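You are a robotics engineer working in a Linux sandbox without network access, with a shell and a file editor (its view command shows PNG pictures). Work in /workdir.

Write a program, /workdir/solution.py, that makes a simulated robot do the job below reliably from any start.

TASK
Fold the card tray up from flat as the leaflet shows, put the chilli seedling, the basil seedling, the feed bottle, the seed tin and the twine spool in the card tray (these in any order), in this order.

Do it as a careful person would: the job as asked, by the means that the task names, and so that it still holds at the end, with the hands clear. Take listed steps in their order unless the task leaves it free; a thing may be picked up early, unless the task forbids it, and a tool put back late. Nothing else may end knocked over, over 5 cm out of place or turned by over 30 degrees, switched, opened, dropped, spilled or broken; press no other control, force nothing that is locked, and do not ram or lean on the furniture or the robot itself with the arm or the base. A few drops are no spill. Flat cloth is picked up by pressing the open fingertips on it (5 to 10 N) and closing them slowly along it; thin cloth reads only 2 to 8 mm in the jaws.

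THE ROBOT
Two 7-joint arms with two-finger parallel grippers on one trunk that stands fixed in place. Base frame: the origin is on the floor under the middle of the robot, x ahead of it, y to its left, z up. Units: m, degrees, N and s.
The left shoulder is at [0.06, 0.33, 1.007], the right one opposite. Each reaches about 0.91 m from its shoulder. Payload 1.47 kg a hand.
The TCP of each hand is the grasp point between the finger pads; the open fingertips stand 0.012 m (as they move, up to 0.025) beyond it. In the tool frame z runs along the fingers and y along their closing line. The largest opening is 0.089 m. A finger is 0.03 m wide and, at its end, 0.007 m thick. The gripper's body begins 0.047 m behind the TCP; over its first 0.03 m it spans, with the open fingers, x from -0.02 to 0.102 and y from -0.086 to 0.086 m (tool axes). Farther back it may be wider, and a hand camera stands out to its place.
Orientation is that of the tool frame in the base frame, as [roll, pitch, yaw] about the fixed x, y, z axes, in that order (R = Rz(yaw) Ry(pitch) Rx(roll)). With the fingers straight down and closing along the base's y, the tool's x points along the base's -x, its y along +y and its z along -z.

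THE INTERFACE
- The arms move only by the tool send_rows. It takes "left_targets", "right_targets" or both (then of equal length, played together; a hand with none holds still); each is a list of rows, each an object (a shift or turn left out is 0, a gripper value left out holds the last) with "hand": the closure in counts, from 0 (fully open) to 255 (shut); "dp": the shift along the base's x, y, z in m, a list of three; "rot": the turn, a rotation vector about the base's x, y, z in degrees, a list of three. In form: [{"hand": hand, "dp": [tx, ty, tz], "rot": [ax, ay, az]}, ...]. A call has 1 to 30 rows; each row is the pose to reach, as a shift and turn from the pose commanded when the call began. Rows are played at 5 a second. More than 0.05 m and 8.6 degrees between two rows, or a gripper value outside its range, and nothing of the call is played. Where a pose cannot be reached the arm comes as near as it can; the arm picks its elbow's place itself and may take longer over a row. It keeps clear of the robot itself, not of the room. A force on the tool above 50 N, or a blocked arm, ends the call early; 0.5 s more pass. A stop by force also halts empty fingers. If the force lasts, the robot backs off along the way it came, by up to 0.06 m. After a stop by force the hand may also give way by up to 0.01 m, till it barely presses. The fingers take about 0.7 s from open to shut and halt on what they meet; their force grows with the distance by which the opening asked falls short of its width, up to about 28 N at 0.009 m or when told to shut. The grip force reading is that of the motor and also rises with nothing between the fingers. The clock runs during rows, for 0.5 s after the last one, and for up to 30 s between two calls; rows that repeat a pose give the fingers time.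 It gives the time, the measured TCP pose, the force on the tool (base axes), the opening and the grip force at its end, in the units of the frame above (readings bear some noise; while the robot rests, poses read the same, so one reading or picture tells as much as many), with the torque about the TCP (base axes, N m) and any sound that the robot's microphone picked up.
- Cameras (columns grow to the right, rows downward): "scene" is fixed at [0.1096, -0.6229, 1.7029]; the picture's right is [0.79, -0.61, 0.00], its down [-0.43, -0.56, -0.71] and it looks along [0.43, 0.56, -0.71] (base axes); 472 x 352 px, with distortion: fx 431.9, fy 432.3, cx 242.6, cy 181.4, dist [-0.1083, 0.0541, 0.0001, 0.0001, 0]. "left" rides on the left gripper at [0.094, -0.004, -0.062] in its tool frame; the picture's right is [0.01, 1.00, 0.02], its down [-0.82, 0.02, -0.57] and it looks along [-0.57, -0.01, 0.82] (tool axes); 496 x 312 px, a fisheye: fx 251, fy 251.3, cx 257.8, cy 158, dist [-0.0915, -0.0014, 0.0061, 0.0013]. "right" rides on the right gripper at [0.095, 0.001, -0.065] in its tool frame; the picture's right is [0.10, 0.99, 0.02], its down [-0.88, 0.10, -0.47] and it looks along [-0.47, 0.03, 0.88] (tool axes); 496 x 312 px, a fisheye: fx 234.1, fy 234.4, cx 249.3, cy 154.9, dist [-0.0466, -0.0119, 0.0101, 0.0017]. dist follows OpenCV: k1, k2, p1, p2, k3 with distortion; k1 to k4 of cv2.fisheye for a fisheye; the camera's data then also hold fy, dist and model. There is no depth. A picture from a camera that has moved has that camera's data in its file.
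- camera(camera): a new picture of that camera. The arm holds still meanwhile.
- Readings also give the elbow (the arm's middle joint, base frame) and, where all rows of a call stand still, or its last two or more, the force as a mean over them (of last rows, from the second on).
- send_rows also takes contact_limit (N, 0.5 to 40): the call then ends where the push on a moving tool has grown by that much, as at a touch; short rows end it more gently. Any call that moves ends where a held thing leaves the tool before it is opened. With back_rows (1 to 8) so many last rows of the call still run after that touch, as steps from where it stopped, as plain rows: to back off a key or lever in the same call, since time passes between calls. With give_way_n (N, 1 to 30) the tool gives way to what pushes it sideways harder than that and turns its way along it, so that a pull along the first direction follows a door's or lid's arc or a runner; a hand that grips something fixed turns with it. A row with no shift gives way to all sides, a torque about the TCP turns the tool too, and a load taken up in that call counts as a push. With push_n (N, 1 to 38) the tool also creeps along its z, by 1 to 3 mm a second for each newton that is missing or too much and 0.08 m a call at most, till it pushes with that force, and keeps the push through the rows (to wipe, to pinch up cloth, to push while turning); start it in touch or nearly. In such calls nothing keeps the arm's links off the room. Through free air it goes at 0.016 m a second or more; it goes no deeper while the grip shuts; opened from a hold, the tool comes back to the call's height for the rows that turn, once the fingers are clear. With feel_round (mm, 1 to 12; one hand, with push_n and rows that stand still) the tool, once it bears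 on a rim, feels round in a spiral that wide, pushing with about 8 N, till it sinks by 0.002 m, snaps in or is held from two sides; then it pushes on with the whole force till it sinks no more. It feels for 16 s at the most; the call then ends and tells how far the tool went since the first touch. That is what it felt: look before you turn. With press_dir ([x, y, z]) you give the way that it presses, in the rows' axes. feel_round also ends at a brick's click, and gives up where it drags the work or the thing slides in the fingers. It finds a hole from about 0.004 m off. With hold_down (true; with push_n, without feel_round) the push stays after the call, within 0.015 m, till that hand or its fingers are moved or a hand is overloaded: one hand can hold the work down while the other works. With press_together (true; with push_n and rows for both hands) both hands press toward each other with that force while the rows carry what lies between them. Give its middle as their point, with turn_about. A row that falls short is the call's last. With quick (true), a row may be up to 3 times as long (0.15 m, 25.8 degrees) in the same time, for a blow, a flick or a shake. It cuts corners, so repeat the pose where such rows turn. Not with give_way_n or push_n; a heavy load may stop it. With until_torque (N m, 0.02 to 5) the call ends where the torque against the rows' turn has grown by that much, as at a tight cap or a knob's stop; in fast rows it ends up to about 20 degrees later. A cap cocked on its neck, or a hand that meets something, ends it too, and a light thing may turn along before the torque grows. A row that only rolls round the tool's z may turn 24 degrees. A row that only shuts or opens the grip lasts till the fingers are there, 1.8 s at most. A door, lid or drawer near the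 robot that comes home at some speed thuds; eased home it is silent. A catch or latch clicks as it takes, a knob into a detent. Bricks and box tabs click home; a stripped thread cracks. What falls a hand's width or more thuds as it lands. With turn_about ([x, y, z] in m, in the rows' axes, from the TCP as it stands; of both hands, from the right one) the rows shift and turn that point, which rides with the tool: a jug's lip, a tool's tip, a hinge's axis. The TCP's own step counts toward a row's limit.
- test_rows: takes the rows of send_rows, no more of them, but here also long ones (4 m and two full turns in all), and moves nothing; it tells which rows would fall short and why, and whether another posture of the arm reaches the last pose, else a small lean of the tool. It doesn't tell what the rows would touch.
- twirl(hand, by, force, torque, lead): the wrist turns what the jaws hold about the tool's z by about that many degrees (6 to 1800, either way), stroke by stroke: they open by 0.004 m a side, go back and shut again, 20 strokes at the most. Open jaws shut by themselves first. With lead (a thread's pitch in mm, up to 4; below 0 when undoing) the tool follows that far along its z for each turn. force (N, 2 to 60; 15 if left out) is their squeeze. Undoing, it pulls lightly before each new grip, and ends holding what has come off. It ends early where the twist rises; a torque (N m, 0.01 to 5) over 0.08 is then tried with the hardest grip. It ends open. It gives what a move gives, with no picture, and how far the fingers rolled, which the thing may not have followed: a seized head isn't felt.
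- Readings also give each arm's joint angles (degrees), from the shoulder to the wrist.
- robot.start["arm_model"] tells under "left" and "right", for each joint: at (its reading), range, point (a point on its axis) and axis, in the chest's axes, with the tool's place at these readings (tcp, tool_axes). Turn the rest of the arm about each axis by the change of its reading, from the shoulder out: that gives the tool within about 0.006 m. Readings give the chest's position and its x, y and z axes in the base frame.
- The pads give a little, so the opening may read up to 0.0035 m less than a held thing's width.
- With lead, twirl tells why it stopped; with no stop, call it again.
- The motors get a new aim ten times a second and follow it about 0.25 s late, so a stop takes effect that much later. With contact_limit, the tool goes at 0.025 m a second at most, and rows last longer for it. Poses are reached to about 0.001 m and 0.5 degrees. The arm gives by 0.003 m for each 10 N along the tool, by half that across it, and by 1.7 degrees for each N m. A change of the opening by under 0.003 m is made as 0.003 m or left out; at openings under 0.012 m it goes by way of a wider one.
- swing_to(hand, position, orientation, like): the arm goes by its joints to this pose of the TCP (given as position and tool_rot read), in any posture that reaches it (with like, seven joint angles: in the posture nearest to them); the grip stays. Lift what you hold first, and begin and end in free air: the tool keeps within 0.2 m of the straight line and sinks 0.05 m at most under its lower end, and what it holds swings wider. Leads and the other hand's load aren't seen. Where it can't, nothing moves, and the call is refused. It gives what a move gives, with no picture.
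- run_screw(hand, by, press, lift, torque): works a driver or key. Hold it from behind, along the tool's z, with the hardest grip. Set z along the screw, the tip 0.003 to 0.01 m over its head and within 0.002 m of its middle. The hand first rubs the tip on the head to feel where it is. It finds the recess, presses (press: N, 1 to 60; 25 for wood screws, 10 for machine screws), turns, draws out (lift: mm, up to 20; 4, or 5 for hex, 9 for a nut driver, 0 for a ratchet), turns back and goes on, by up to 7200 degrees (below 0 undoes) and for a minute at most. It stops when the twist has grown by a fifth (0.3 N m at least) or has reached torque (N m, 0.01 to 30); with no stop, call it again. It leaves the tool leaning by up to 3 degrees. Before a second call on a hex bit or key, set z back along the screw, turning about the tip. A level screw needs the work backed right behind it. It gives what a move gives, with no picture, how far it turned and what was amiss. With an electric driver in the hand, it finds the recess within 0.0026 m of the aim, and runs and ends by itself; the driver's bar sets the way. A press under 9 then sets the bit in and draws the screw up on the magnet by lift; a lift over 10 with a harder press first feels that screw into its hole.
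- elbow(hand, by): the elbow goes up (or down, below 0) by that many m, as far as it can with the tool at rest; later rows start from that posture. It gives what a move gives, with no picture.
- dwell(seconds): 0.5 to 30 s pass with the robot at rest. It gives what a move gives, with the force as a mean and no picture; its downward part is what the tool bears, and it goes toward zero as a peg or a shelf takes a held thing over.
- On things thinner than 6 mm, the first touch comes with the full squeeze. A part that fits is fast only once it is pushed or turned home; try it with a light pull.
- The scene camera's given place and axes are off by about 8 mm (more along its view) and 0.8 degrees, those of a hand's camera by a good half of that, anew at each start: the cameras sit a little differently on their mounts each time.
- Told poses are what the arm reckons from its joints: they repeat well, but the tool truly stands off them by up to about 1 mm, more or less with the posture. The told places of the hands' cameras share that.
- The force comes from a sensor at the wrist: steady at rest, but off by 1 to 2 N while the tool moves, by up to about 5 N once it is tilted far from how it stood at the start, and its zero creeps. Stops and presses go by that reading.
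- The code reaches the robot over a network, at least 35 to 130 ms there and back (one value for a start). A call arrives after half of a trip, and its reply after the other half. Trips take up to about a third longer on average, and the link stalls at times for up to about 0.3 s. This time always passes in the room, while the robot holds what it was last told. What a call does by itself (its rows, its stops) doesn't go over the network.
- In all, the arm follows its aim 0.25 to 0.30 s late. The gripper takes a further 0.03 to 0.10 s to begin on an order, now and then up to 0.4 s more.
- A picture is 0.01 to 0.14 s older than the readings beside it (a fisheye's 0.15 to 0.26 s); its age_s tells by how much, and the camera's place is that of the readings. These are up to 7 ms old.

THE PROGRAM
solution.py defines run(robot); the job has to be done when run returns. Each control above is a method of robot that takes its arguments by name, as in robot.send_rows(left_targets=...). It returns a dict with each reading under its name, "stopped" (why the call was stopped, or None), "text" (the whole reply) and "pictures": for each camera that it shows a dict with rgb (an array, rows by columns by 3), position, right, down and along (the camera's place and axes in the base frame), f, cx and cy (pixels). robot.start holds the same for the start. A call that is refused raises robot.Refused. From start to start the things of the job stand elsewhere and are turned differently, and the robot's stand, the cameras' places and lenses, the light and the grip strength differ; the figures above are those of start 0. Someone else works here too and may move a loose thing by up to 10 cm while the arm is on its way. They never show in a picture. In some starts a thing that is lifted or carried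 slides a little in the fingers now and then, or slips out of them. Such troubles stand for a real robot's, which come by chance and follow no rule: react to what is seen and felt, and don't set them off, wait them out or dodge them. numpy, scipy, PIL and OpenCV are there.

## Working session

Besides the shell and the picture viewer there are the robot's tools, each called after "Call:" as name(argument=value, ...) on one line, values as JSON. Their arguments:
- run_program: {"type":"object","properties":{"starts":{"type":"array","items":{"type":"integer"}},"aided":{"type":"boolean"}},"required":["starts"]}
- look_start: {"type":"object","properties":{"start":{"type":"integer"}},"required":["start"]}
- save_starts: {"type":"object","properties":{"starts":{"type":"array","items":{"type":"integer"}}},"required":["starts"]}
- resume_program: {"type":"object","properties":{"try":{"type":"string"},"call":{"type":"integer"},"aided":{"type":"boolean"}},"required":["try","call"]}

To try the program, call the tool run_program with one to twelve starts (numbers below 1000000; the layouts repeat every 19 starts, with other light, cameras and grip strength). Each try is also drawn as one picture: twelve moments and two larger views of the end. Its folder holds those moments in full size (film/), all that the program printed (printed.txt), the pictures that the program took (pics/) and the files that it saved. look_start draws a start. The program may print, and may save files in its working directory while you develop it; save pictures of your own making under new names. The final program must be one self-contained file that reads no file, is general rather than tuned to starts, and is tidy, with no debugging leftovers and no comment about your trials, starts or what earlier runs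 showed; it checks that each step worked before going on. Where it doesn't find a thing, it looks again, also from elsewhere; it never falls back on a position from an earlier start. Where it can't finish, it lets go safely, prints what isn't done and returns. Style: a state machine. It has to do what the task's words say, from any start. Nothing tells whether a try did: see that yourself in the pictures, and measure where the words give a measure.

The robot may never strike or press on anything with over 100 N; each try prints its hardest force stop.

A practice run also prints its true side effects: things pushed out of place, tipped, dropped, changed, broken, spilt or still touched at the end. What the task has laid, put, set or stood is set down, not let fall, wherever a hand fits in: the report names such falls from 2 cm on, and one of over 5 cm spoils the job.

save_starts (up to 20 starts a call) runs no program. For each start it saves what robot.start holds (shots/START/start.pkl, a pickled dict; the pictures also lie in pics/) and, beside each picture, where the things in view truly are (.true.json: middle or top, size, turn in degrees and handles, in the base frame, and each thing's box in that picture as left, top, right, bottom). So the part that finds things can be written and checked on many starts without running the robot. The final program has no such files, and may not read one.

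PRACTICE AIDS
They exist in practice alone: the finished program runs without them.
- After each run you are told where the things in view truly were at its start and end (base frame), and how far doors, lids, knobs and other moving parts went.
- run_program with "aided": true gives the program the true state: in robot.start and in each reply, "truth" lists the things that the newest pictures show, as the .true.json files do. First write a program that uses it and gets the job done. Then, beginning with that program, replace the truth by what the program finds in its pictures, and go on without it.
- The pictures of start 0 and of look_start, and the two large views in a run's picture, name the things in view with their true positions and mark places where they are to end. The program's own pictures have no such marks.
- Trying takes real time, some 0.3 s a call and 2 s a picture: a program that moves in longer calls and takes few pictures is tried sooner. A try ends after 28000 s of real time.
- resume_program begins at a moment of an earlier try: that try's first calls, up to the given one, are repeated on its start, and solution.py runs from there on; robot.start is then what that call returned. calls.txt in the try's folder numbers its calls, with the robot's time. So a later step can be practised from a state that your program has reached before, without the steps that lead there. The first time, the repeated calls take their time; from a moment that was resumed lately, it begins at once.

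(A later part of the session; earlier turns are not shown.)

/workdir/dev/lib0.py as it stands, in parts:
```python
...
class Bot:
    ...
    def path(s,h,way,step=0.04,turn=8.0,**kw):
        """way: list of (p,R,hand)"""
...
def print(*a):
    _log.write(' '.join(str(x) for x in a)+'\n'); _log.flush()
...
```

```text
truly, at the end (base frame, m): card tray middle [0.497, 0.112, 0.737], turned -102.0 degrees; chilli seedling middle [0.539, 0.164, 0.774], turned -124.0 degrees; card tray inside top [0.501, 0.111, 0.738], turned -102.0 degrees; basil seedling middle [0.479, 0.177, 0.774], turned -150.0 degrees; feed bottle middle [0.498, 0.116, 0.779], turned -133.0 degrees; seed tin middle [0.517, 0.048, 0.758], turned -47.0 degrees; twine spool middle [0.456, 0.06, 0.762], turned 148.0 degrees; parts board middle [0.548, -0.13, 0.74], turned -91.0 degrees; card tray right wall top middle [0.474, -0.002, 0.79], turned to 88.9 degrees (shut 90.0, open 0.0); card tray right outer wall middle [0.473, -0.005, 0.764], turned to 89.5 degrees (shut 90.0, open 0.0); card tray right inner wall middle [0.475, 0.002, 0.764], turned to 90.3 degrees (shut 90.0, open 0.0); card tray left wall top middle [0.521, 0.226, 0.79], turned to 88.9 degrees (shut 90.0, open 0.0); card tray left outer wall middle [0.522, 0.23, 0.764], turned to 89.5 degrees (shut 90.0, open 0.0); card tray left inner wall middle [0.52, 0.223, 0.764], turned to 90.3 degrees (shut 90.0, open 0.0); seed cloth middle [0.686, -0.38, 0.76], its own corners [[0.592, -0.344, 0.749], [0.66, -0.385, 0.736], [0.774, -0.414, 0.736], [0.686, -0.339, 0.774]], 14% lying open; card tray front wall middle [0.433, 0.125, 0.764], turned to 89.4 degrees (shut 90.0, open 0.0)
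truly, parts that move: card tray front wall turns from 90 (shut) to 0 (open) degrees: 0 at the start, 0 to 159.6 on the way, 89.4 at the end; card tray right front ear turns from 90 (shut) to 0 (open) degrees: 0 at the start, -74.5 to 171.8 on the way, 89.6 at the end; card tray left front ear turns from 90 (shut) to 0 (open) degrees: 0 at the start, -74.5 to 172 on the way, 89.6 at the end; card tray right outer wall turns from 90 (shut) to 0 (open) degrees: 0 at the start, 0 to 89.9 on the way, 89.5 at the end; card tray back wall turns from 90 (shut) to 0 (open) degrees: 0 at the start, 0 to 157.9 on the way, 89.4 at the end; card tray left outer wall turns from 90 (shut) to 0 (open) degrees: 0 at the start, 0 to 90.5 on the way, 89.5 at the end; card tray right inner wall turns from 90 (shut) to 0 (open) degrees: 0 at the start, -3.9 to 109.2 on the way, 90.3 at the end; card tray right wall top turns from 90 (shut) to 0 (open) degrees: 0 at the start, -0.1 to 98.2 on the way, 88.9 at the end
The tray is folded.
Done: seed tin, 1 of 1 seen standing in the tray.
Done: feed bottle, 1 of 1 seen standing in the tray.
Done: seedling, 2 of 2 seen standing in the tray.
Done: twine spool, 1 of 1 seen standing in the tray.

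start 81712: the program ran to its end; ended at 1343 s after 723 calls; force stops 0; side effects: none; picture: runs/085_start81712/film.png
truly, at the start (base frame, m): card tray middle [0.4, 0.183, 0.737], turned -86.0 degrees; chilli seedling middle [0.399, -0.122, 0.781], turned -23.0 degrees; card tray inside top [0.404, 0.183, 0.738], turned -86.0 degrees; basil seedling middle [0.451, -0.193, 0.781], turned -72.0 degrees; feed bottle middle [0.555, -0.071, 0.784], turned 19.0 degrees; seed tin middle [0.484, -0.112, 0.763], turned 102.0 degrees; twine spool middle [0.531, -0.174, 0.767], turned 93.0 degrees; parts board middle [0.487, -0.138, 0.74], turned -77.0 degrees; card tray back wall middle [0.491, 0.189, 0.737], turned to 0.0 degrees (shut 90.0, open 0.0); card tray front wall middle [0.309, 0.177, 0.737], turned to 0.0 degrees (shut 90.0, open 0.0); card tray right inner wall middle [0.413, -0.022, 0.737], turned to 0.0 degrees (shut 90.0, open 0.0); card tray left outer wall middle [0.391, 0.329, 0.737], turned to 0.0 degrees (shut 90.0, open 0.0); card tray right wall top middle [0.411, 0.007, 0.737], turned to 0.0 degrees (shut 90.0, open 0.0); card tray right outer wall middle [0.409, 0.038, 0.737], turned to 0.0 degrees (shut 90.0, open 0.0); card tray left back ear middle [0.481, 0.332, 0.737], turned to 0.0 degrees (shut 90.0, open 0.0); card tray right back ear middle [0.499, 0.045, 0.737], turned to 0.0 degrees (shut 90.0, open 0.0)
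truly, at the end (base frame, m): card tray middle [0.433, 0.112, 0.737], turned -86.0 degrees; chilli seedling middle [0.459, 0.172, 0.776], turned -20.0 degrees; card tray inside top [0.437, 0.112, 0.738], turned -86.0 degrees; basil seedling middle [0.397, 0.17, 0.776], turned -70.0 degrees; feed bottle middle [0.432, 0.116, 0.778], turned 112.0 degrees; seed tin middle [0.467, 0.056, 0.758], turned 105.0 degrees; twine spool middle [0.404, 0.053, 0.761], turned 86.0 degrees; parts board middle [0.486, -0.138, 0.74], turned -77.0 degrees; card tray right wall top middle [0.44, -0.003, 0.791], turned to 88.7 degrees (shut 90.0, open 0.0); card tray right outer wall middle [0.441, -0.007, 0.764], turned to 89.5 degrees (shut 90.0, open 0.0); card tray right inner wall middle [0.44, 0.0, 0.765], turned to 90.5 degrees (shut 90.0, open 0.0); card tray left wall top middle [0.425, 0.227, 0.791], turned to 88.7 degrees (shut 90.0, open 0.0); card tray left outer wall middle [0.425, 0.231, 0.764], turned to 89.5 degrees (shut 90.0, open 0.0); card tray left inner wall middle [0.426, 0.223, 0.765], turned to 90.5 degrees (shut 90.0, open 0.0); seed cloth middle [0.702, -0.318, 0.76], its own corners [[0.602, -0.309, 0.749], [0.679, -0.33, 0.736], [0.796, -0.326, 0.736], [0.691, -0.279, 0.774]], 14% lying open; card tray front wall middle [0.368, 0.108, 0.764], turned to 89.4 degrees (shut 90.0, open 0.0)
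truly, parts that move: card tray back wall turns from 90 (shut) to 0 (open) degrees: 0 at the start, 0 to 159.3 on the way, 89.4 at the end; card tray front wall turns from 90 (shut) to 0 (open) degrees: 0 at the start, 0 to 159.9 on the way, 89.4 at the end; card tray right inner wall turns from 90 (shut) to 0 (open) degrees: 0 at the start, -4.8 to 109.4 on the way, 90.5 at the end; card tray left outer wall turns from 90 (shut) to 0 (open) degrees: 0 at the start, 0 to 89.9 on the way, 89.5 at the end; card tray right wall top turns from 90 (shut) to 0 (open) degrees: 0 at the start, 0 to 99.1 on the way, 88.7 at the end; card tray right outer wall turns from 90 (shut) to 0 (open) degrees: 0 at the start, 0 to 90.5 on the way, 89.5 at the end; card tray left back ear turns from 90 (shut) to 0 (open) degrees: 0 at the start, -73 to 172 on the way, 89.6 at the end; card tray right back ear turns from 90 (shut) to 0 (open) degrees: 0 at the start, -73 to 170.6 on the way, 89.5 at the end
The tray is folded.
Done: seed tin, 1 of 1 seen standing in the tray.
Done: feed bottle, 1 of 1 seen standing in the tray.
Done: seedling, 2 of 2 seen standing in the tray.
Done: twine spool, 1 of 1 seen standing in the tray.

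start 83613: the program ran to its end; ended at 1315 s after 717 calls; force stops 0; side effects: none; picture: runs/085_start83613/film.png
truly, at the start (base frame, m): card tray middle [0.363, 0.24, 0.74], turned -112.0 degrees; chilli seedling middle [0.363, -0.068, 0.783], turned 40.0 degrees; card tray inside top [0.367, 0.238, 0.742], turned -112.0 degrees; basil seedling middle [0.4, -0.149, 0.783], turned 53.0 degrees; feed bottle middle [0.537, -0.066, 0.785], turned -114.0 degrees; seed tin middle [0.442, -0.082, 0.767], turned 41.0 degrees; twine spool middle [0.495, -0.152, 0.77], turned -29.0 degrees; parts board middle [0.448, -0.109, 0.743], turned -88.0 degrees; card tray right back ear middle [0.398, 0.072, 0.74], turned to 0.0 degrees (shut 90.0, open 0.0); card tray left back ear middle [0.507, 0.335, 0.74], turned to 0.0 degrees (shut 90.0, open 0.0); card tray left wall top middle [0.43, 0.401, 0.74], turned to 0.0 degrees (shut 90.0, open 0.0); card tray left outer wall middle [0.418, 0.372, 0.74], turned to 0.0 degrees (shut 90.0, open 0.0); card tray left inner wall middle [0.441, 0.429, 0.74], turned to 0.0 degrees (shut 90.0, open 0.0); card tray right inner wall middle [0.285, 0.051, 0.74], turned to 0.0 degrees (shut 90.0, open 0.0); card tray left front ear middle [0.328, 0.409, 0.74], turned to 0.0 degrees (shut 90.0, open 0.0); card tray right wall top middle [0.297, 0.079, 0.74], turned to 0.0 degrees (shut 90.0, open 0.0)
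truly, at the end (base frame, m): card tray middle [0.419, 0.129, 0.74], turned -89.0 degrees; chilli seedling middle [0.381, 0.183, 0.778], turned 39.0 degrees; card tray inside top [0.423, 0.129, 0.742], turned -89.0 degrees; basil seedling middle [0.453, 0.186, 0.778], turned 145.0 degrees; feed bottle middle [0.419, 0.131, 0.78], turned -23.0 degrees; seed tin middle [0.456, 0.074, 0.762], turned 92.0 degrees; twine spool middle [0.382, 0.073, 0.765], turned -29.0 degrees; parts board middle [0.448, -0.109, 0.743], turned -88.0 degrees; card tray right wall top middle [0.42, 0.018, 0.796], turned to 88.3 degrees (shut 90.0, open 0.0); card tray left wall top middle [0.418, 0.241, 0.796], turned to 89.0 degrees (shut 90.0, open 0.0); card tray right outer wall middle [0.42, 0.014, 0.768], turned to 89.5 degrees (shut 90.0, open 0.0); card tray left outer wall middle [0.418, 0.244, 0.768], turned to 89.5 degrees (shut 90.0, open 0.0); card tray right inner wall middle [0.42, 0.022, 0.769], turned to 91.0 degrees (shut 90.0, open 0.0); card tray left inner wall middle [0.418, 0.237, 0.769], turned to 90.3 degrees (shut 90.0, open 0.0); seed cloth middle [0.645, -0.301, 0.763], its own corners [[0.544, -0.288, 0.753], [0.62, -0.312, 0.74], [0.738, -0.313, 0.74], [0.635, -0.262, 0.777]], 14% lying open; card tray front wall middle [0.349, 0.129, 0.768], turned to 89.4 degrees (shut 90.0, open 0.0)
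truly, parts that move: card tray right back ear turns from 90 (shut) to 0 (open) degrees: 0 at the start, -72 to 168.2 on the way, 89.6 at the end; card tray left back ear turns from 90 (shut) to 0 (open) degrees: 0 at the start, -72 to 172 on the way, 89.6 at the end; card tray left wall top turns from 90 (shut) to 0 (open) degrees: 0 at the start, 0 to 98.6 on the way, 89 at the end; card tray left outer wall turns from 90 (shut) to 0 (open) degrees: 0 at the start, 0 to 90 on the way, 89.5 at the end; card tray left inner wall turns from 90 (shut) to 0 (open) degrees: 0 at the start, -4.7 to 106.9 on the way, 90.3 at the end; card tray right inner wall turns from 90 (shut) to 0 (open) degrees: 0 at the start, -4 to 108.9 on the way, 91 at the end; card tray left front ear turns from 90 (shut) to 0 (open) degrees: 0 at the start, -77.2 to 172 on the way, 89.6 at the end; card tray right wall top turns from 90 (shut) to 0 (open) degrees: 0 at the start, 0 to 99.1 on the way, 88.3 at the end
The tray is folded.
Done: seed tin, 1 of 1 seen standing in the tray.
Done: feed bottle, 1 of 1 seen standing in the tray.
Done: seedling, 2 of 2 seen standing in the tray.
Done: twine spool, 1 of 1 seen standing in the tray.

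start 85514: the program ran to its end; ended at 1313 s after 709 calls; force stops 0; side effects: none; picture: runs/085_start85514/film.png
truly, at the start (base frame, m): card tray middle [0.404, 0.235, 0.74], turned -103.0 degrees; chilli seedling middle [0.385, -0.088, 0.787], turned -43.0 degrees; card tray inside top [0.408, 0.234, 0.742], turned -103.0 degrees; basil seedling middle [0.441, -0.162, 0.787], turned -120.0 degrees; feed bottle middle [0.536, -0.095, 0.786], turned 169.0 degrees; seed tin middle [0.472, -0.077, 0.767], turned -9.0 degrees; twine spool middle [0.522, -0.168, 0.77], turned -56.0 degrees; parts board middle [0.467, -0.125, 0.743], turned -91.0 degrees; card tray back wall middle [0.493, 0.215, 0.74], turned to 0.0 degrees (shut 90.0, open 0.0); seed cloth middle [0.636, -0.338, 0.763], its own corners [[0.537, -0.318, 0.753], [0.611, -0.347, 0.74], [0.728, -0.356, 0.74], [0.629, -0.298, 0.777]], 14% lying open; card tray front wall middle [0.316, 0.255, 0.74], turned to 0.0 degrees (shut 90.0, open 0.0); card tray left outer wall middle [0.435, 0.373, 0.74], turned to 0.0 degrees (shut 90.0, open 0.0); card tray left back ear middle [0.521, 0.352, 0.74], turned to 0.0 degrees (shut 90.0, open 0.0); card tray right outer wall middle [0.374, 0.097, 0.74], turned to 0.0 degrees (shut 90.0, open 0.0); card tray right back ear middle [0.461, 0.08, 0.74], turned to 0.0 degrees (shut 90.0, open 0.0); card tray left wall top middle [0.441, 0.402, 0.74], turned to 0.0 degrees (shut 90.0, open 0.0)
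truly, at the end (base frame, m): card tray middle [0.434, 0.117, 0.74], turned -95.0 degrees; chilli seedling middle [0.469, 0.171, 0.782], turned -57.0 degrees; card tray inside top [0.438, 0.117, 0.742], turned -95.0 degrees; basil seedling middle [0.408, 0.175, 0.782], turned -115.0 degrees; feed bottle middle [0.435, 0.12, 0.781], turned -106.0 degrees; seed tin middle [0.461, 0.06, 0.762], turned -14.0 degrees; twine spool middle [0.4, 0.066, 0.765], turned 29.0 degrees; parts board middle [0.467, -0.125, 0.743], turned -91.0 degrees; card tray right wall top middle [0.425, 0.007, 0.794], turned to 87.7 degrees (shut 90.0, open 0.0); card tray right outer wall middle [0.425, 0.003, 0.767], turned to 89.5 degrees (shut 90.0, open 0.0); card tray right inner wall middle [0.426, 0.01, 0.768], turned to 91.5 degrees (shut 90.0, open 0.0); card tray left wall top middle [0.444, 0.228, 0.794], turned to 89.4 degrees (shut 90.0, open 0.0); seed cloth middle [0.636, -0.338, 0.763], its own corners [[0.537, -0.318, 0.753], [0.611, -0.347, 0.74], [0.728, -0.356, 0.74], [0.629, -0.298, 0.777]], 14% lying open; card tray left outer wall middle [0.444, 0.231, 0.767], turned to 89.5 degrees (shut 90.0, open 0.0); card tray left inner wall middle [0.443, 0.224, 0.768], turned to 89.8 degrees (shut 90.0, open 0.0); card tray back wall middle [0.498, 0.112, 0.767], turned to 89.4 degrees (shut 90.0, open 0.0)
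truly, parts that move: card tray back wall turns from 90 (shut) to 0 (open) degrees: 0 at the start, 0 to 159 on the way, 89.4 at the end; card tray front wall turns from 90 (shut) to 0 (open) degrees: 0 at the start, 0 to 159.8 on the way, 89.4 at the end; card tray left outer wall turns from 90 (shut) to 0 (open) degrees: 0 at the start, 0 to 90.2 on the way, 89.5 at the end; card tray left back ear turns from 90 (shut) to 0 (open) degrees: 0 at the start, -72.6 to 172 on the way, 89.6 at the end; card tray right outer wall turns from 90 (shut) to 0 (open) degrees: 0 at the start, 0 to 90.5 on the way, 89.5 at the end; card tray right back ear turns from 90 (shut) to 0 (open) degrees: 0 at the start, -72.6 to 168.8 on the way, 89.6 at the end; card tray left wall top turns from 90 (shut) to 0 (open) degrees: 0 at the start, -0.1 to 99.1 on the way, 89.4 at the end; card tray left inner wall turns from 90 (shut) to 0 (open) degrees: 0 at the start, -4.3 to 109.5 on the way, 89.8 at the end
The tray is folded.
Done: seed tin, 1 of 1 seen standing in the tray.
Done: feed bottle, 1 of 1 seen standing in the tray.
Done: seedling, 2 of 2 seen standing in the tray.
Done: twine spool, 1 of 1 seen standing in the tray.

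start 87415: the program ran to its end; ended at 1375 s after 742 calls; force stops 0; side effects: none; picture: runs/085_start87415/film.png
truly, at the start (base frame, m): card tray middle [0.555, 0.192, 0.74], turned -114.0 degrees; chilli seedling middle [0.434, -0.116, 0.782], turned 19.0 degrees; card tray inside top [0.559, 0.19, 0.741], turned -114.0 degrees; basil seedling middle [0.478, -0.186, 0.782], turned -71.0 degrees; feed bottle middle [0.568, -0.1, 0.783], turned 58.0 degrees; seed tin middle [0.515, -0.099, 0.766], turned -48.0 degrees; twine spool middle [0.539, -0.162, 0.769], turned -153.0 degrees; card tray front wall middle [0.464, 0.232, 0.74], turned to 0.0 degrees (shut 90.0, open 0.0); card tray left front ear middle [0.518, 0.351, 0.74], turned to 0.0 degrees (shut 90.0, open 0.0); card tray left outer wall middle [0.608, 0.31, 0.74], turned to 0.0 degrees (shut 90.0, open 0.0); parts board middle [0.501, -0.139, 0.742], turned -86.0 degrees; card tray right front ear middle [0.412, 0.112, 0.74], turned to 0.0 degrees (shut 90.0, open 0.0); card tray left wall top middle [0.62, 0.338, 0.74], turned to 0.0 degrees (shut 90.0, open 0.0); card tray right outer wall middle [0.502, 0.073, 0.74], turned to 0.0 degrees (shut 90.0, open 0.0); card tray left inner wall middle [0.632, 0.366, 0.74], turned to 0.0 degrees (shut 90.0, open 0.0); card tray back wall middle [0.646, 0.151, 0.74], turned to 0.0 degrees (shut 90.0, open 0.0)
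truly, at the end (base frame, m): card tray middle [0.485, 0.122, 0.74], turned -104.0 degrees; chilli seedling middle [0.532, 0.159, 0.777], turned 20.0 degrees; card tray inside top [0.489, 0.121, 0.741], turned -104.0 degrees; basil seedling middle [0.456, 0.176, 0.777], turned -84.0 degrees; feed bottle middle [0.486, 0.126, 0.778], turned 134.0 degrees; seed tin middle [0.514, 0.067, 0.761], turned -27.0 degrees; twine spool middle [0.436, 0.085, 0.764], turned 176.0 degrees; parts board middle [0.501, -0.139, 0.742], turned -86.0 degrees; card tray right wall top middle [0.461, 0.025, 0.794], turned to 87.5 degrees (shut 90.0, open 0.0); card tray right outer wall middle [0.46, 0.022, 0.767], turned to 89.5 degrees (shut 90.0, open 0.0); card tray right inner wall middle [0.462, 0.029, 0.768], turned to 91.7 degrees (shut 90.0, open 0.0); card tray left wall top middle [0.509, 0.218, 0.794], turned to 88.9 degrees (shut 90.0, open 0.0); card tray left outer wall middle [0.509, 0.221, 0.767], turned to 89.5 degrees (shut 90.0, open 0.0); card tray left inner wall middle [0.508, 0.214, 0.767], turned to 90.4 degrees (shut 90.0, open 0.0); seed cloth middle [0.63, -0.407, 0.762], its own corners [[0.539, -0.362, 0.752], [0.603, -0.409, 0.739], [0.715, -0.447, 0.739], [0.633, -0.366, 0.776]], 14% lying open; card tray front wall middle [0.414, 0.139, 0.767], turned to 89.4 degrees (shut 90.0, open 0.0)
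truly, parts that move: card tray front wall turns from 90 (shut) to 0 (open) degrees: 0 at the start, 0 to 160.1 on the way, 89.4 at the end; card tray left front ear turns from 90 (shut) to 0 (open) degrees: 0 at the start, -75.8 to 172 on the way, 89.6 at the end; card tray left outer wall turns from 90 (shut) to 0 (open) degrees: 0 at the start, 0 to 90 on the way, 89.5 at the end; card tray right front ear turns from 90 (shut) to 0 (open) degrees: 0 at the start, -75.8 to 171.5 on the way, 89.6 at the end; card tray left wall top turns from 90 (shut) to 0 (open) degrees: 0 at the start, -0.1 to 98.7 on the way, 88.9 at the end; card tray right outer wall turns from 90 (shut) to 0 (open) degrees: 0 at the start, 0 to 90.3 on the way, 89.5 at the end; card tray left inner wall turns from 90 (shut) to 0 (open) degrees: 0 at the start, -4.7 to 109.1 on the way, 90.4 at the end; card tray back wall turns from 90 (shut) to 0 (open) degrees: 0 at the start, 0 to 158.3 on the way, 89.4 at the end
While lifting an inner wall: the fingers came down on the card
The tray is folded.
Done: seed tin, 1 of 1 seen standing in the tray.
Done: feed bottle, 1 of 1 seen standing in the tray.
Done: seedling, 2 of 2 seen standing in the tray.
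Done: twine spool, 1 of 1 seen standing in the tray.

start 89316: the program ran to its end; ended at 1368 s after 728 calls; force stops 0; side effects: none; picture: runs/085_start89316/film.png
truly, at the start (base frame, m): card tray middle [0.466, 0.203, 0.731], turned -103.0 degrees; chilli seedling middle [0.361, -0.097, 0.773], turned -74.0 degrees; card tray inside top [0.47, 0.202, 0.733], turned -103.0 degrees; basil seedling middle [0.378, -0.192, 0.773], turned -31.0 degrees; feed bottle middle [0.517, -0.126, 0.775], turned -171.0 degrees; seed tin middle [0.433, -0.112, 0.757], turned -39.0 degrees; twine spool middle [0.466, -0.192, 0.762], turned 137.0 degrees; parts board middle [0.432, -0.151, 0.734], turned -98.0 degrees; card tray right outer wall middle [0.437, 0.079, 0.731], turned to 0.0 degrees (shut 90.0, open 0.0); card tray right wall top middle [0.43, 0.048, 0.731], turned to 0.0 degrees (shut 90.0, open 0.0); card tray front wall middle [0.376, 0.224, 0.731], turned to 0.0 degrees (shut 90.0, open 0.0); card tray right front ear middle [0.348, 0.102, 0.731], turned to 0.0 degrees (shut 90.0, open 0.0); card tray back wall middle [0.557, 0.181, 0.731], turned to 0.0 degrees (shut 90.0, open 0.0); card tray right back ear middle [0.526, 0.06, 0.731], turned to 0.0 degrees (shut 90.0, open 0.0); card tray right inner wall middle [0.423, 0.018, 0.731], turned to 0.0 degrees (shut 90.0, open 0.0); card tray left outer wall middle [0.495, 0.327, 0.731], turned to 0.0 degrees (shut 90.0, open 0.0)
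truly, at the end (base frame, m): card tray middle [0.432, 0.087, 0.731], turned -102.0 degrees; chilli seedling middle [0.473, 0.127, 0.768], turned -151.0 degrees; card tray inside top [0.436, 0.086, 0.733], turned -102.0 degrees; basil seedling middle [0.408, 0.141, 0.768], turned -45.0 degrees; feed bottle middle [0.432, 0.09, 0.77], turned -92.0 degrees; seed tin middle [0.454, 0.036, 0.752], turned -35.0 degrees; twine spool middle [0.39, 0.05, 0.757], turned 125.0 degrees; parts board middle [0.432, -0.151, 0.734], turned -98.0 degrees; card tray right wall top middle [0.411, -0.007, 0.787], turned to 88.1 degrees (shut 90.0, open 0.0); card tray right outer wall middle [0.41, -0.01, 0.76], turned to 89.5 degrees (shut 90.0, open 0.0); card tray right inner wall middle [0.412, -0.003, 0.76], turned to 91.2 degrees (shut 90.0, open 0.0); seed cloth middle [0.603, -0.394, 0.754], its own corners [[0.508, -0.359, 0.744], [0.577, -0.399, 0.731], [0.692, -0.426, 0.731], [0.602, -0.353, 0.768]], 14% lying open; card tray left wall top middle [0.453, 0.181, 0.787], turned to 87.6 degrees (shut 90.0, open 0.0); card tray left outer wall middle [0.454, 0.185, 0.76], turned to 89.5 degrees (shut 90.0, open 0.0); card tray back wall middle [0.496, 0.073, 0.759], turned to 89.4 degrees (shut 90.0, open 0.0); card tray left inner wall middle [0.452, 0.178, 0.76], turned to 91.7 degrees (shut 90.0, open 0.0)
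truly, parts that move: card tray right outer wall turns from 90 (shut) to 0 (open) degrees: 0 at the start, 0 to 90.4 on the way, 89.5 at the end; card tray right wall top turns from 90 (shut) to 0 (open) degrees: 0 at the start, 0 to 99.2 on the way, 88.1 at the end; card tray front wall turns from 90 (shut) to 0 (open) degrees: 0 at the start, 0 to 160.2 on the way, 89.4 at the end; card tray right front ear turns from 90 (shut) to 0 (open) degrees: 0 at the start, -75.9 to 172 on the way, 89.6 at the end; card tray back wall turns from 90 (shut) to 0 (open) degrees: 0 at the start, 0 to 159.5 on the way, 89.4 at the end; card tray right back ear turns from 90 (shut) to 0 (open) degrees: 0 at the start, -73.4 to 166.2 on the way, 89.6 at the end; card tray right inner wall turns from 90 (shut) to 0 (open) degrees: 0 at the start, -4.3 to 109.9 on the way, 91.2 at the end; card tray left outer wall turns from 90 (shut) to 0 (open) degrees: 0 at the start, 0 to 90.4 on the way, 89.5 at the end
The tray is folded.
Done: seed tin, 1 of 1 seen standing in the tray.
Done: feed bottle, 1 of 1 seen standing in the tray.
Done: seedling, 2 of 2 seen standing in the tray.
Done: twine spool, 1 of 1 seen standing in the tray.

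start 91217: the program ran to its end; ended at 1256 s after 679 calls; force stops 0; side effects: none; picture: runs/085_start91217/film.png
truly, at the start (base frame, m): card tray middle [0.577, 0.19, 0.738], turned -74.0 degrees; chilli seedling middle [0.51, -0.128, 0.783], turned -158.0 degrees; card tray inside top [0.581, 0.192, 0.74], turned -74.0 degrees; basil seedling middle [0.564, -0.199, 0.783], turned 11.0 degrees; feed bottle middle [0.688, -0.088, 0.781], turned -15.0 degrees; seed tin middle [0.588, -0.118, 0.765], turned 14.0 degrees; twine spool middle [0.647, -0.173, 0.767], turned 157.0 degrees; card tray front wall middle [0.48, 0.163, 0.738], turned to 0.0 degrees (shut 90.0, open 0.0); card tray left front ear middle [0.441, 0.305, 0.738], turned to 0.0 degrees (shut 90.0, open 0.0); card tray left outer wall middle [0.537, 0.33, 0.738], turned to 0.0 degrees (shut 90.0, open 0.0); card tray left wall top middle [0.528, 0.36, 0.738], turned to 0.0 degrees (shut 90.0, open 0.0); card tray left inner wall middle [0.52, 0.388, 0.738], turned to 0.0 degrees (shut 90.0, open 0.0); parts board middle [0.604, -0.147, 0.74], turned -80.0 degrees; card tray right front ear middle [0.522, 0.021, 0.738], turned to 0.0 degrees (shut 90.0, open 0.0); card tray back wall middle [0.673, 0.218, 0.738], turned to 0.0 degrees (shut 90.0, open 0.0); card tray left back ear middle [0.631, 0.359, 0.738], turned to 0.0 degrees (shut 90.0, open 0.0)
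truly, at the end (base frame, m): card tray middle [0.474, 0.064, 0.738], turned -73.0 degrees; chilli seedling middle [0.418, 0.109, 0.778], turned -142.0 degrees; card tray inside top [0.479, 0.066, 0.74], turned -73.0 degrees; basil seedling middle [0.496, 0.133, 0.778], turned 42.0 degrees; feed bottle middle [0.473, 0.067, 0.777], turned 92.0 degrees; seed tin middle [0.529, 0.02, 0.761], turned 29.0 degrees; twine spool middle [0.453, -0.003, 0.763], turned 174.0 degrees; card tray right wall top middle [0.507, -0.046, 0.792], turned to 87.0 degrees (shut 90.0, open 0.0); card tray right outer wall middle [0.508, -0.049, 0.765], turned to 89.5 degrees (shut 90.0, open 0.0); card tray right inner wall middle [0.506, -0.042, 0.766], turned to 92.2 degrees (shut 90.0, open 0.0); parts board middle [0.604, -0.147, 0.74], turned -80.0 degrees; card tray front wall middle [0.404, 0.043, 0.765], turned to 89.4 degrees (shut 90.0, open 0.0); card tray left wall top middle [0.441, 0.175, 0.792], turned to 87.2 degrees (shut 90.0, open 0.0); card tray left outer wall middle [0.44, 0.178, 0.765], turned to 89.5 degrees (shut 90.0, open 0.0); card tray left inner wall middle [0.442, 0.171, 0.766], turned to 92.0 degrees (shut 90.0, open 0.0); card tray back wall middle [0.545, 0.085, 0.765], turned to 89.4 degrees (shut 90.0, open 0.0)
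truly, parts that move: card tray front wall turns from 90 (shut) to 0 (open) degrees: 0 at the start, 0 to 159.8 on the way, 89.4 at the end; card tray left front ear turns from 90 (shut) to 0 (open) degrees: 0 at the start, -74.9 to 172 on the way, 89.6 at the end; card tray left outer wall turns from 90 (shut) to 0 (open) degrees: 0 at the start, 0 to 89.8 on the way, 89.5 at the end; card tray left wall top turns from 90 (shut) to 0 (open) degrees: 0 at the start, 0 to 98.1 on the way, 87.2 at the end; card tray left inner wall turns from 90 (shut) to 0 (open) degrees: 0 at the start, -2.9 to 108.6 on the way, 92 at the end; card tray right front ear turns from 90 (shut) to 0 (open) degrees: 0 at the start, -74.9 to 172 on the way, 89.6 at the end; card tray back wall turns from 90 (shut) to 0 (open) degrees: 0 at the start, 0 to 158.6 on the way, 89.4 at the end; card tray left back ear turns from 90 (shut) to 0 (open) degrees: 0 at the start, -71 to 172 on the way, 89.6 at the end
The tray is folded.
Done: seed tin, 1 of 1 seen standing in the tray.
Done: feed bottle, 1 of 1 seen standing in the tray.
Done: seedling, 2 of 2 seen standing in the tray.
Done: twine spool, 1 of 1 seen standing in the tray.
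```

View /workdir/runs/085_start70306/film.png

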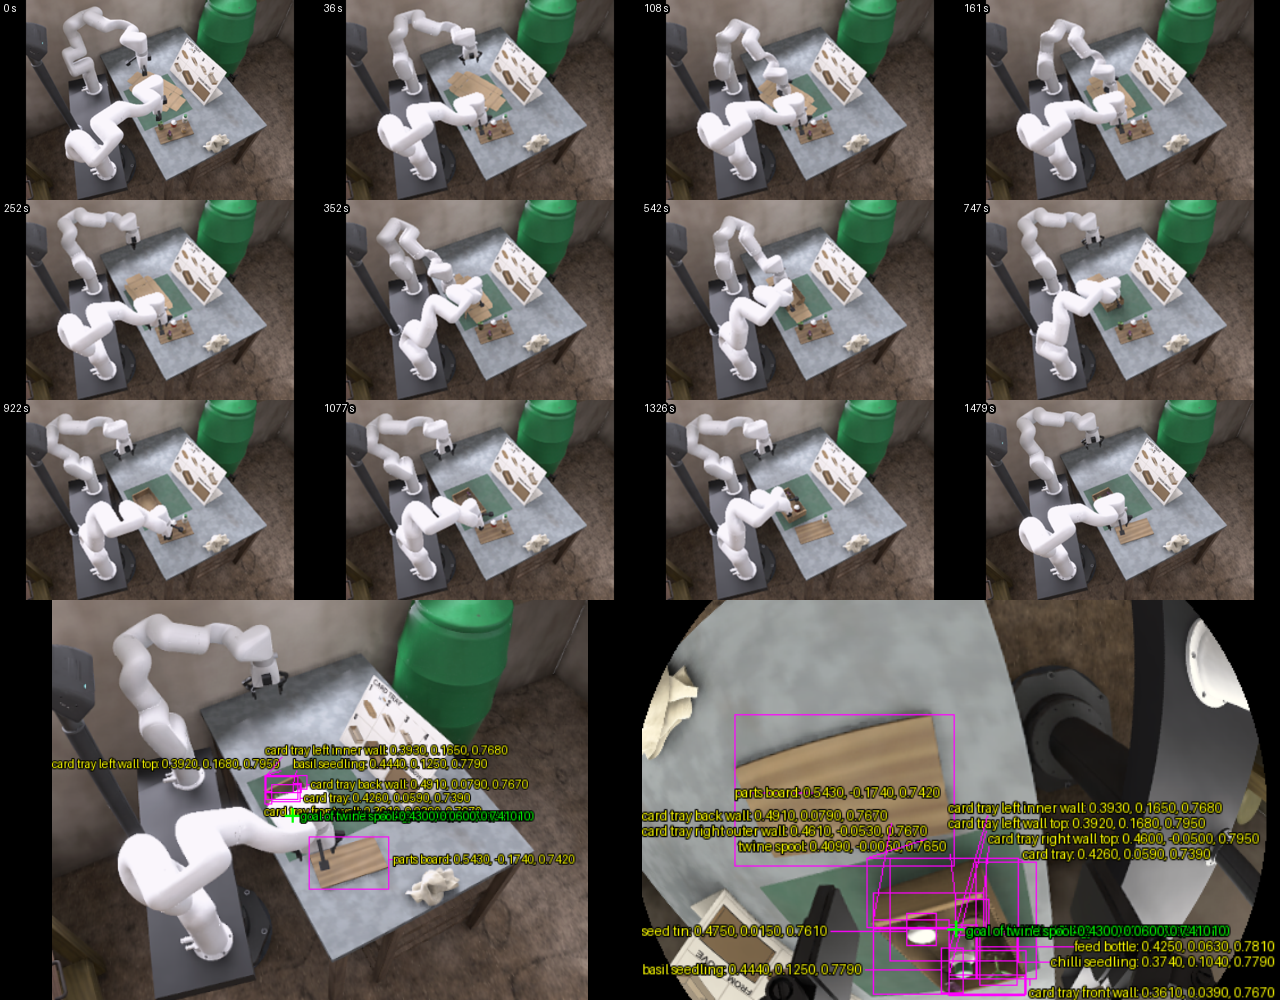

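```bash
cd /workdir; md5sum solution.py; ls runs/085_start70306 runs/085_start70306/film; ls runs/085_start70306/pics | tail -8; tail -5 runs/085_start70306/calls.txt | cut -c1-300; ls; ls dev; grep -i -c -E "thud|left the tool|leaves" runs/085_*/calls.txt
```

```text
3a4db795fc710feb6f8fbd157f1e5fca  solution.py
runs/085_start70306:
calls.txt
film
film.png
pics
printed.txt
solution.py

runs/085_start70306/film:
00_0s.png
01_36s.png
02_108s.png
03_161s.png
04_252s.png
05_352s.png
06_542s.png
07_747s.png
08_922s.png
09_1077s.png
10_1326s.png
11_1479s.png
799_left.json
799_left.png
809_right.json
809_right.png
812_right.json
812_right.png
816_right.json
816_right.png
753 1464.1 s send_rows
754 1465.6 s swing_to
755 1466.8 s dwell
756 1466.8 s camera
757 1478.7 s send_rows
__pycache__
dev
final_085.py
pics
runs
shots
solution.py
src
src_062
src_071
src_072
src_073
src_080
src_084
start0
tr.py
v
FL
L
LL
M.pkl
S.py
cam.py
dbg.py
drops
e1.py
e10.py
e11.py
e12.py
e13.py
e2.py
e3.py
e4.py
e5.py
e6.py
e7.py
e8.py
e9.py
ed.py
f1.py
fl
g1.py
gp.py
hover.pkl
j.py
layouts.py
lg
lib0.py
mk
mont.py
o1.py
o2.py
o3.py
odd
pin.py
rl
saved.py
sd.py
sv
t1.py
t10.py
t11.py
t12.py
t13.py
t14.py
t15.py
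t16.py
t17.py
t18.py
t19.py
t2.py
t20.py
t21.py
t3.py
t30.py
t31.py
t32.py
t33.py
t34.py
t35.py
t36.py
t37.py
t38.py
t39.py
t4.py
t5.py
t6.py
t7.py
t8.py
t9.py
x1.py
x2.py
x3.py
x4.py
x5.py
x6.py
x7.py
x8.py
x9.py
runs/085_start70306/calls.txt:0
runs/085_start72207/calls.txt:0
runs/085_start74108/calls.txt:0
runs/085_start76009/calls.txt:0
runs/085_start77910/calls.txt:0
runs/085_start79811/calls.txt:0
runs/085_start81712/calls.txt:0
runs/085_start83613/calls.txt:0
runs/085_start85514/calls.txt:0
runs/085_start87415/calls.txt:0
runs/085_start89316/calls.txt:0
runs/085_start91217/calls.txt:0
```

```bash
cd /workdir && python3 - <<'E'
import glob,os,re
from PIL import Image,ImageDraw
runs=sorted(glob.glob('runs/085_*'))
M=Image.new('RGB',(496*3,312*4))
for i,r in enumerate(runs):
    ps=sorted(glob.glob(r+'/pics/*_right.png'),key=lambda p:int(os.path.basename(p).split('_')[0]))
    im=Image.open(ps[-2]).convert('RGB').resize((496,312)); ImageDraw.Draw(im).text((4,4),r[-5:],fill='yellow')
    M.paste(im,(496*(i%3),312*(i//3)))
    allp=sorted(glob.glob(r+'/pics/*.png'),key=lambda p:int(os.path.basename(p).split('_')[0]))
    print(r[-5:],''.join(os.path.basename(p).split('_')[1][0] for p in allp))
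M.save('v/end085.png')
E
```

```text
70306 slrllllllrrrrrrlllllrllrllllllllrrrrrlrrrrrlllllllrrrrlrrrrrrrlrrrrrrrlrrrrrrrlrrrrrrrlrrr
72207 slrllllllrrrrrrllllllllllrrrrrlrrrrrlllllllrrrrlrrrrrrrlrrrrrrrlrrrrrrrlrrrrrrrlrrr
74108 slrllllllrrrrrrlllllllllllrrrrrlrrrrrlllllllrrrrlrrrrrrrlrrrrrrrlrrrrrrrlrrrrrrrlrrr
76009 slrllllllrrrrrrllllllllllllrrrrrlrrrrrlllllllrrrrlrrrrrrrlrrrrrrrlrrrrrrrlrrrrrrrlrrr
77910 slrllllllrrrrrrllllllllllllrrrrrlrrrrrlllllllrrrrlrrrrrrrlrrrrrrrlrrrrrrrlrrrrrrrlrrr
79811 slrllllllrrrrrrlllllllllllrrrrrlrrrrrlllllllrrrrlrrrrrrrlrrrrrrrlrrrrrrrlrrrrrrrlrrr
81712 slrllllllrrrrrrllllllllllrrrrrlrrrrrlllllllrrrrlrrrrrrrlrrrrrrrlrrrrrrrlrrrrrrrlrrr
83613 slrllllllrrrrrrllllllllllllrrrrrlrrrrrlllllllrrrrlrrrrrrrlrrrrrrrlrrrrrrrlrrrrrrrlrrr
85514 slrllllllrrrrrrllllllllllllrrrrrlrrrrrlllllllrrrrlrrrrrrrlrrrrrrrlrrrrrrrlrrrrrrrlrrr
87415 slrllllllrrrrrrllllllllllrrrrrlrlrrrrrrlllllllrrrrlrrrrrrrlrrrrrrrlrrrrrrrlrrrrrrrlrrr
89316 slrllllllrrrrrrllllllllllrrrrrlrrrrrlllllllrrrrlrrrrrrrlrrrrrrrlrrrrrrrlrrrrrrrlrrr
91217 slrllllllrrrrrrllllllllllrrrrrlrrrrrlllllllrrrrlrrrrrrrlrrrrrrrlrrrrrrrlrrrrrrrlrrr
```

View /workdir/v/end085.png

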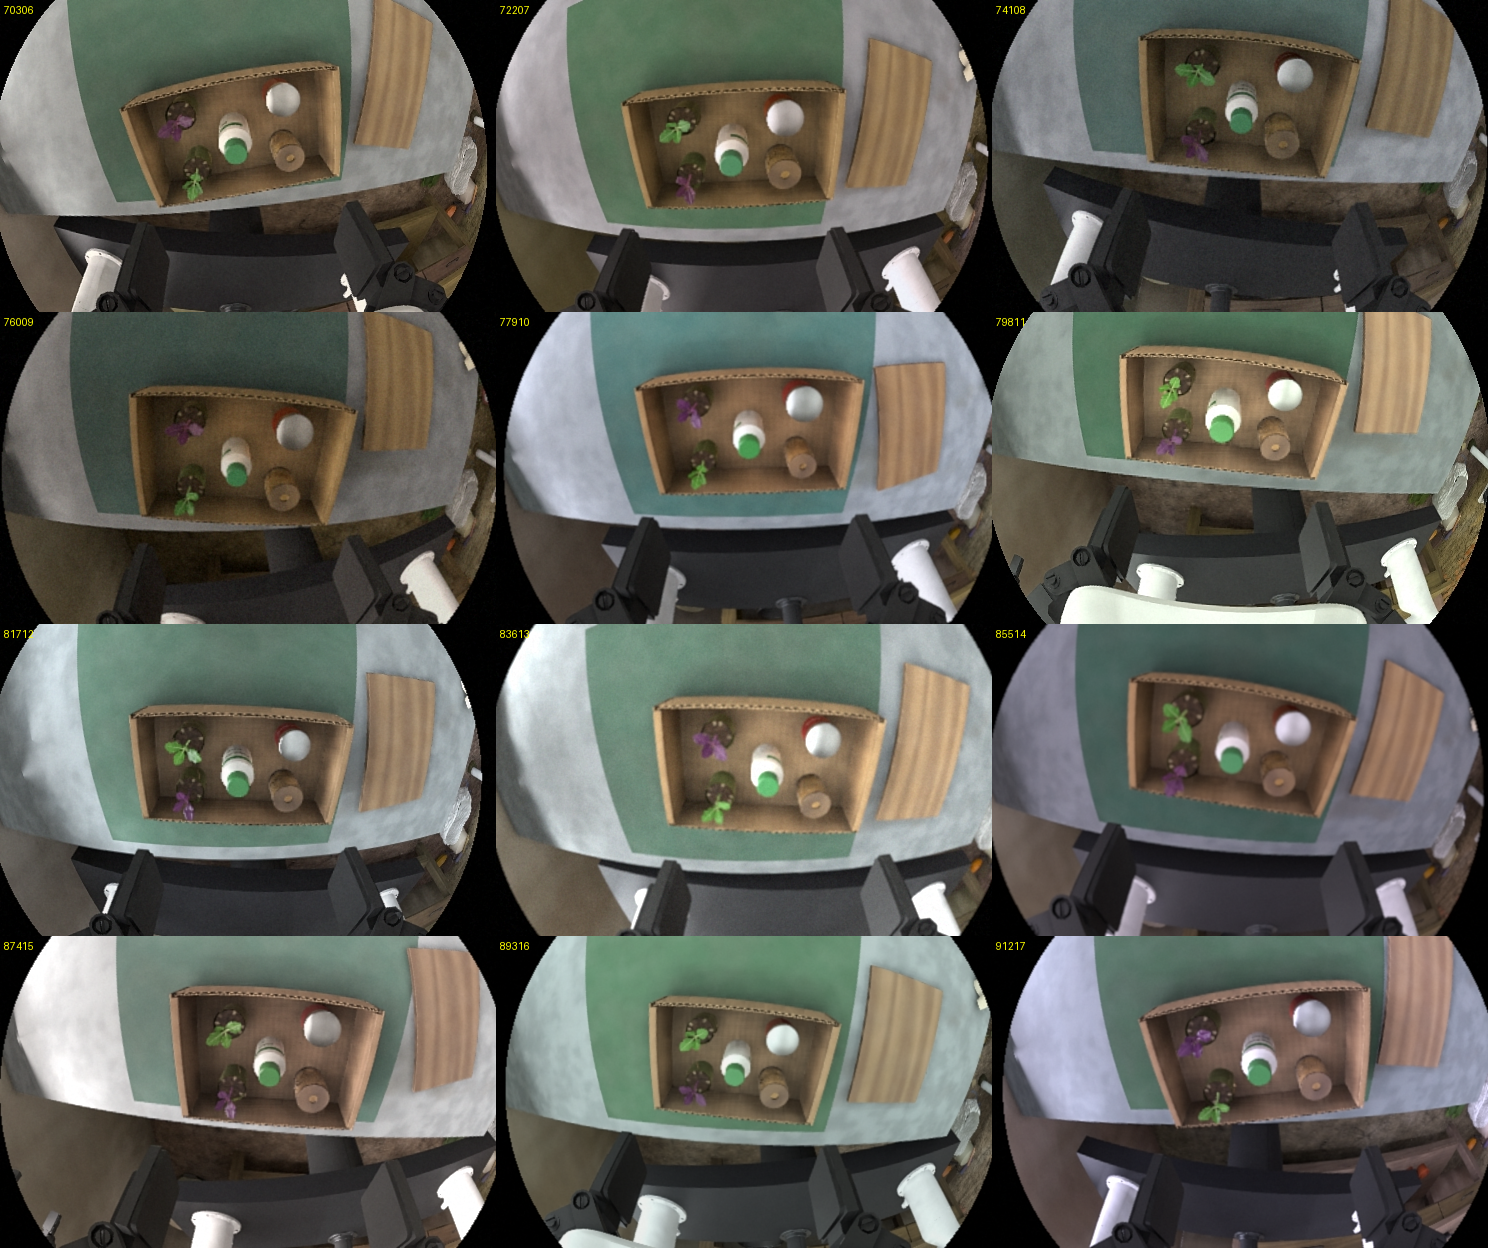

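```bash
cd /workdir && cmp solution.py runs/085_start91217/solution.py && echo same && md5sum solution.py && grep -h -v -E "^Done|^The tray is folded" runs/085_*/printed.txt; grep -n -i leaflet solution.py
```

```text
same
3a4db795fc710feb6f8fbd157f1e5fca  solution.py
While lifting a long wall: the left arm does not reach far enough
While lifting a long wall: the left arm does not reach far enough
While lifting an inner wall: the fingers came down on the card
1401:        """The first step of the leaflet that the tray still lacks."""
```

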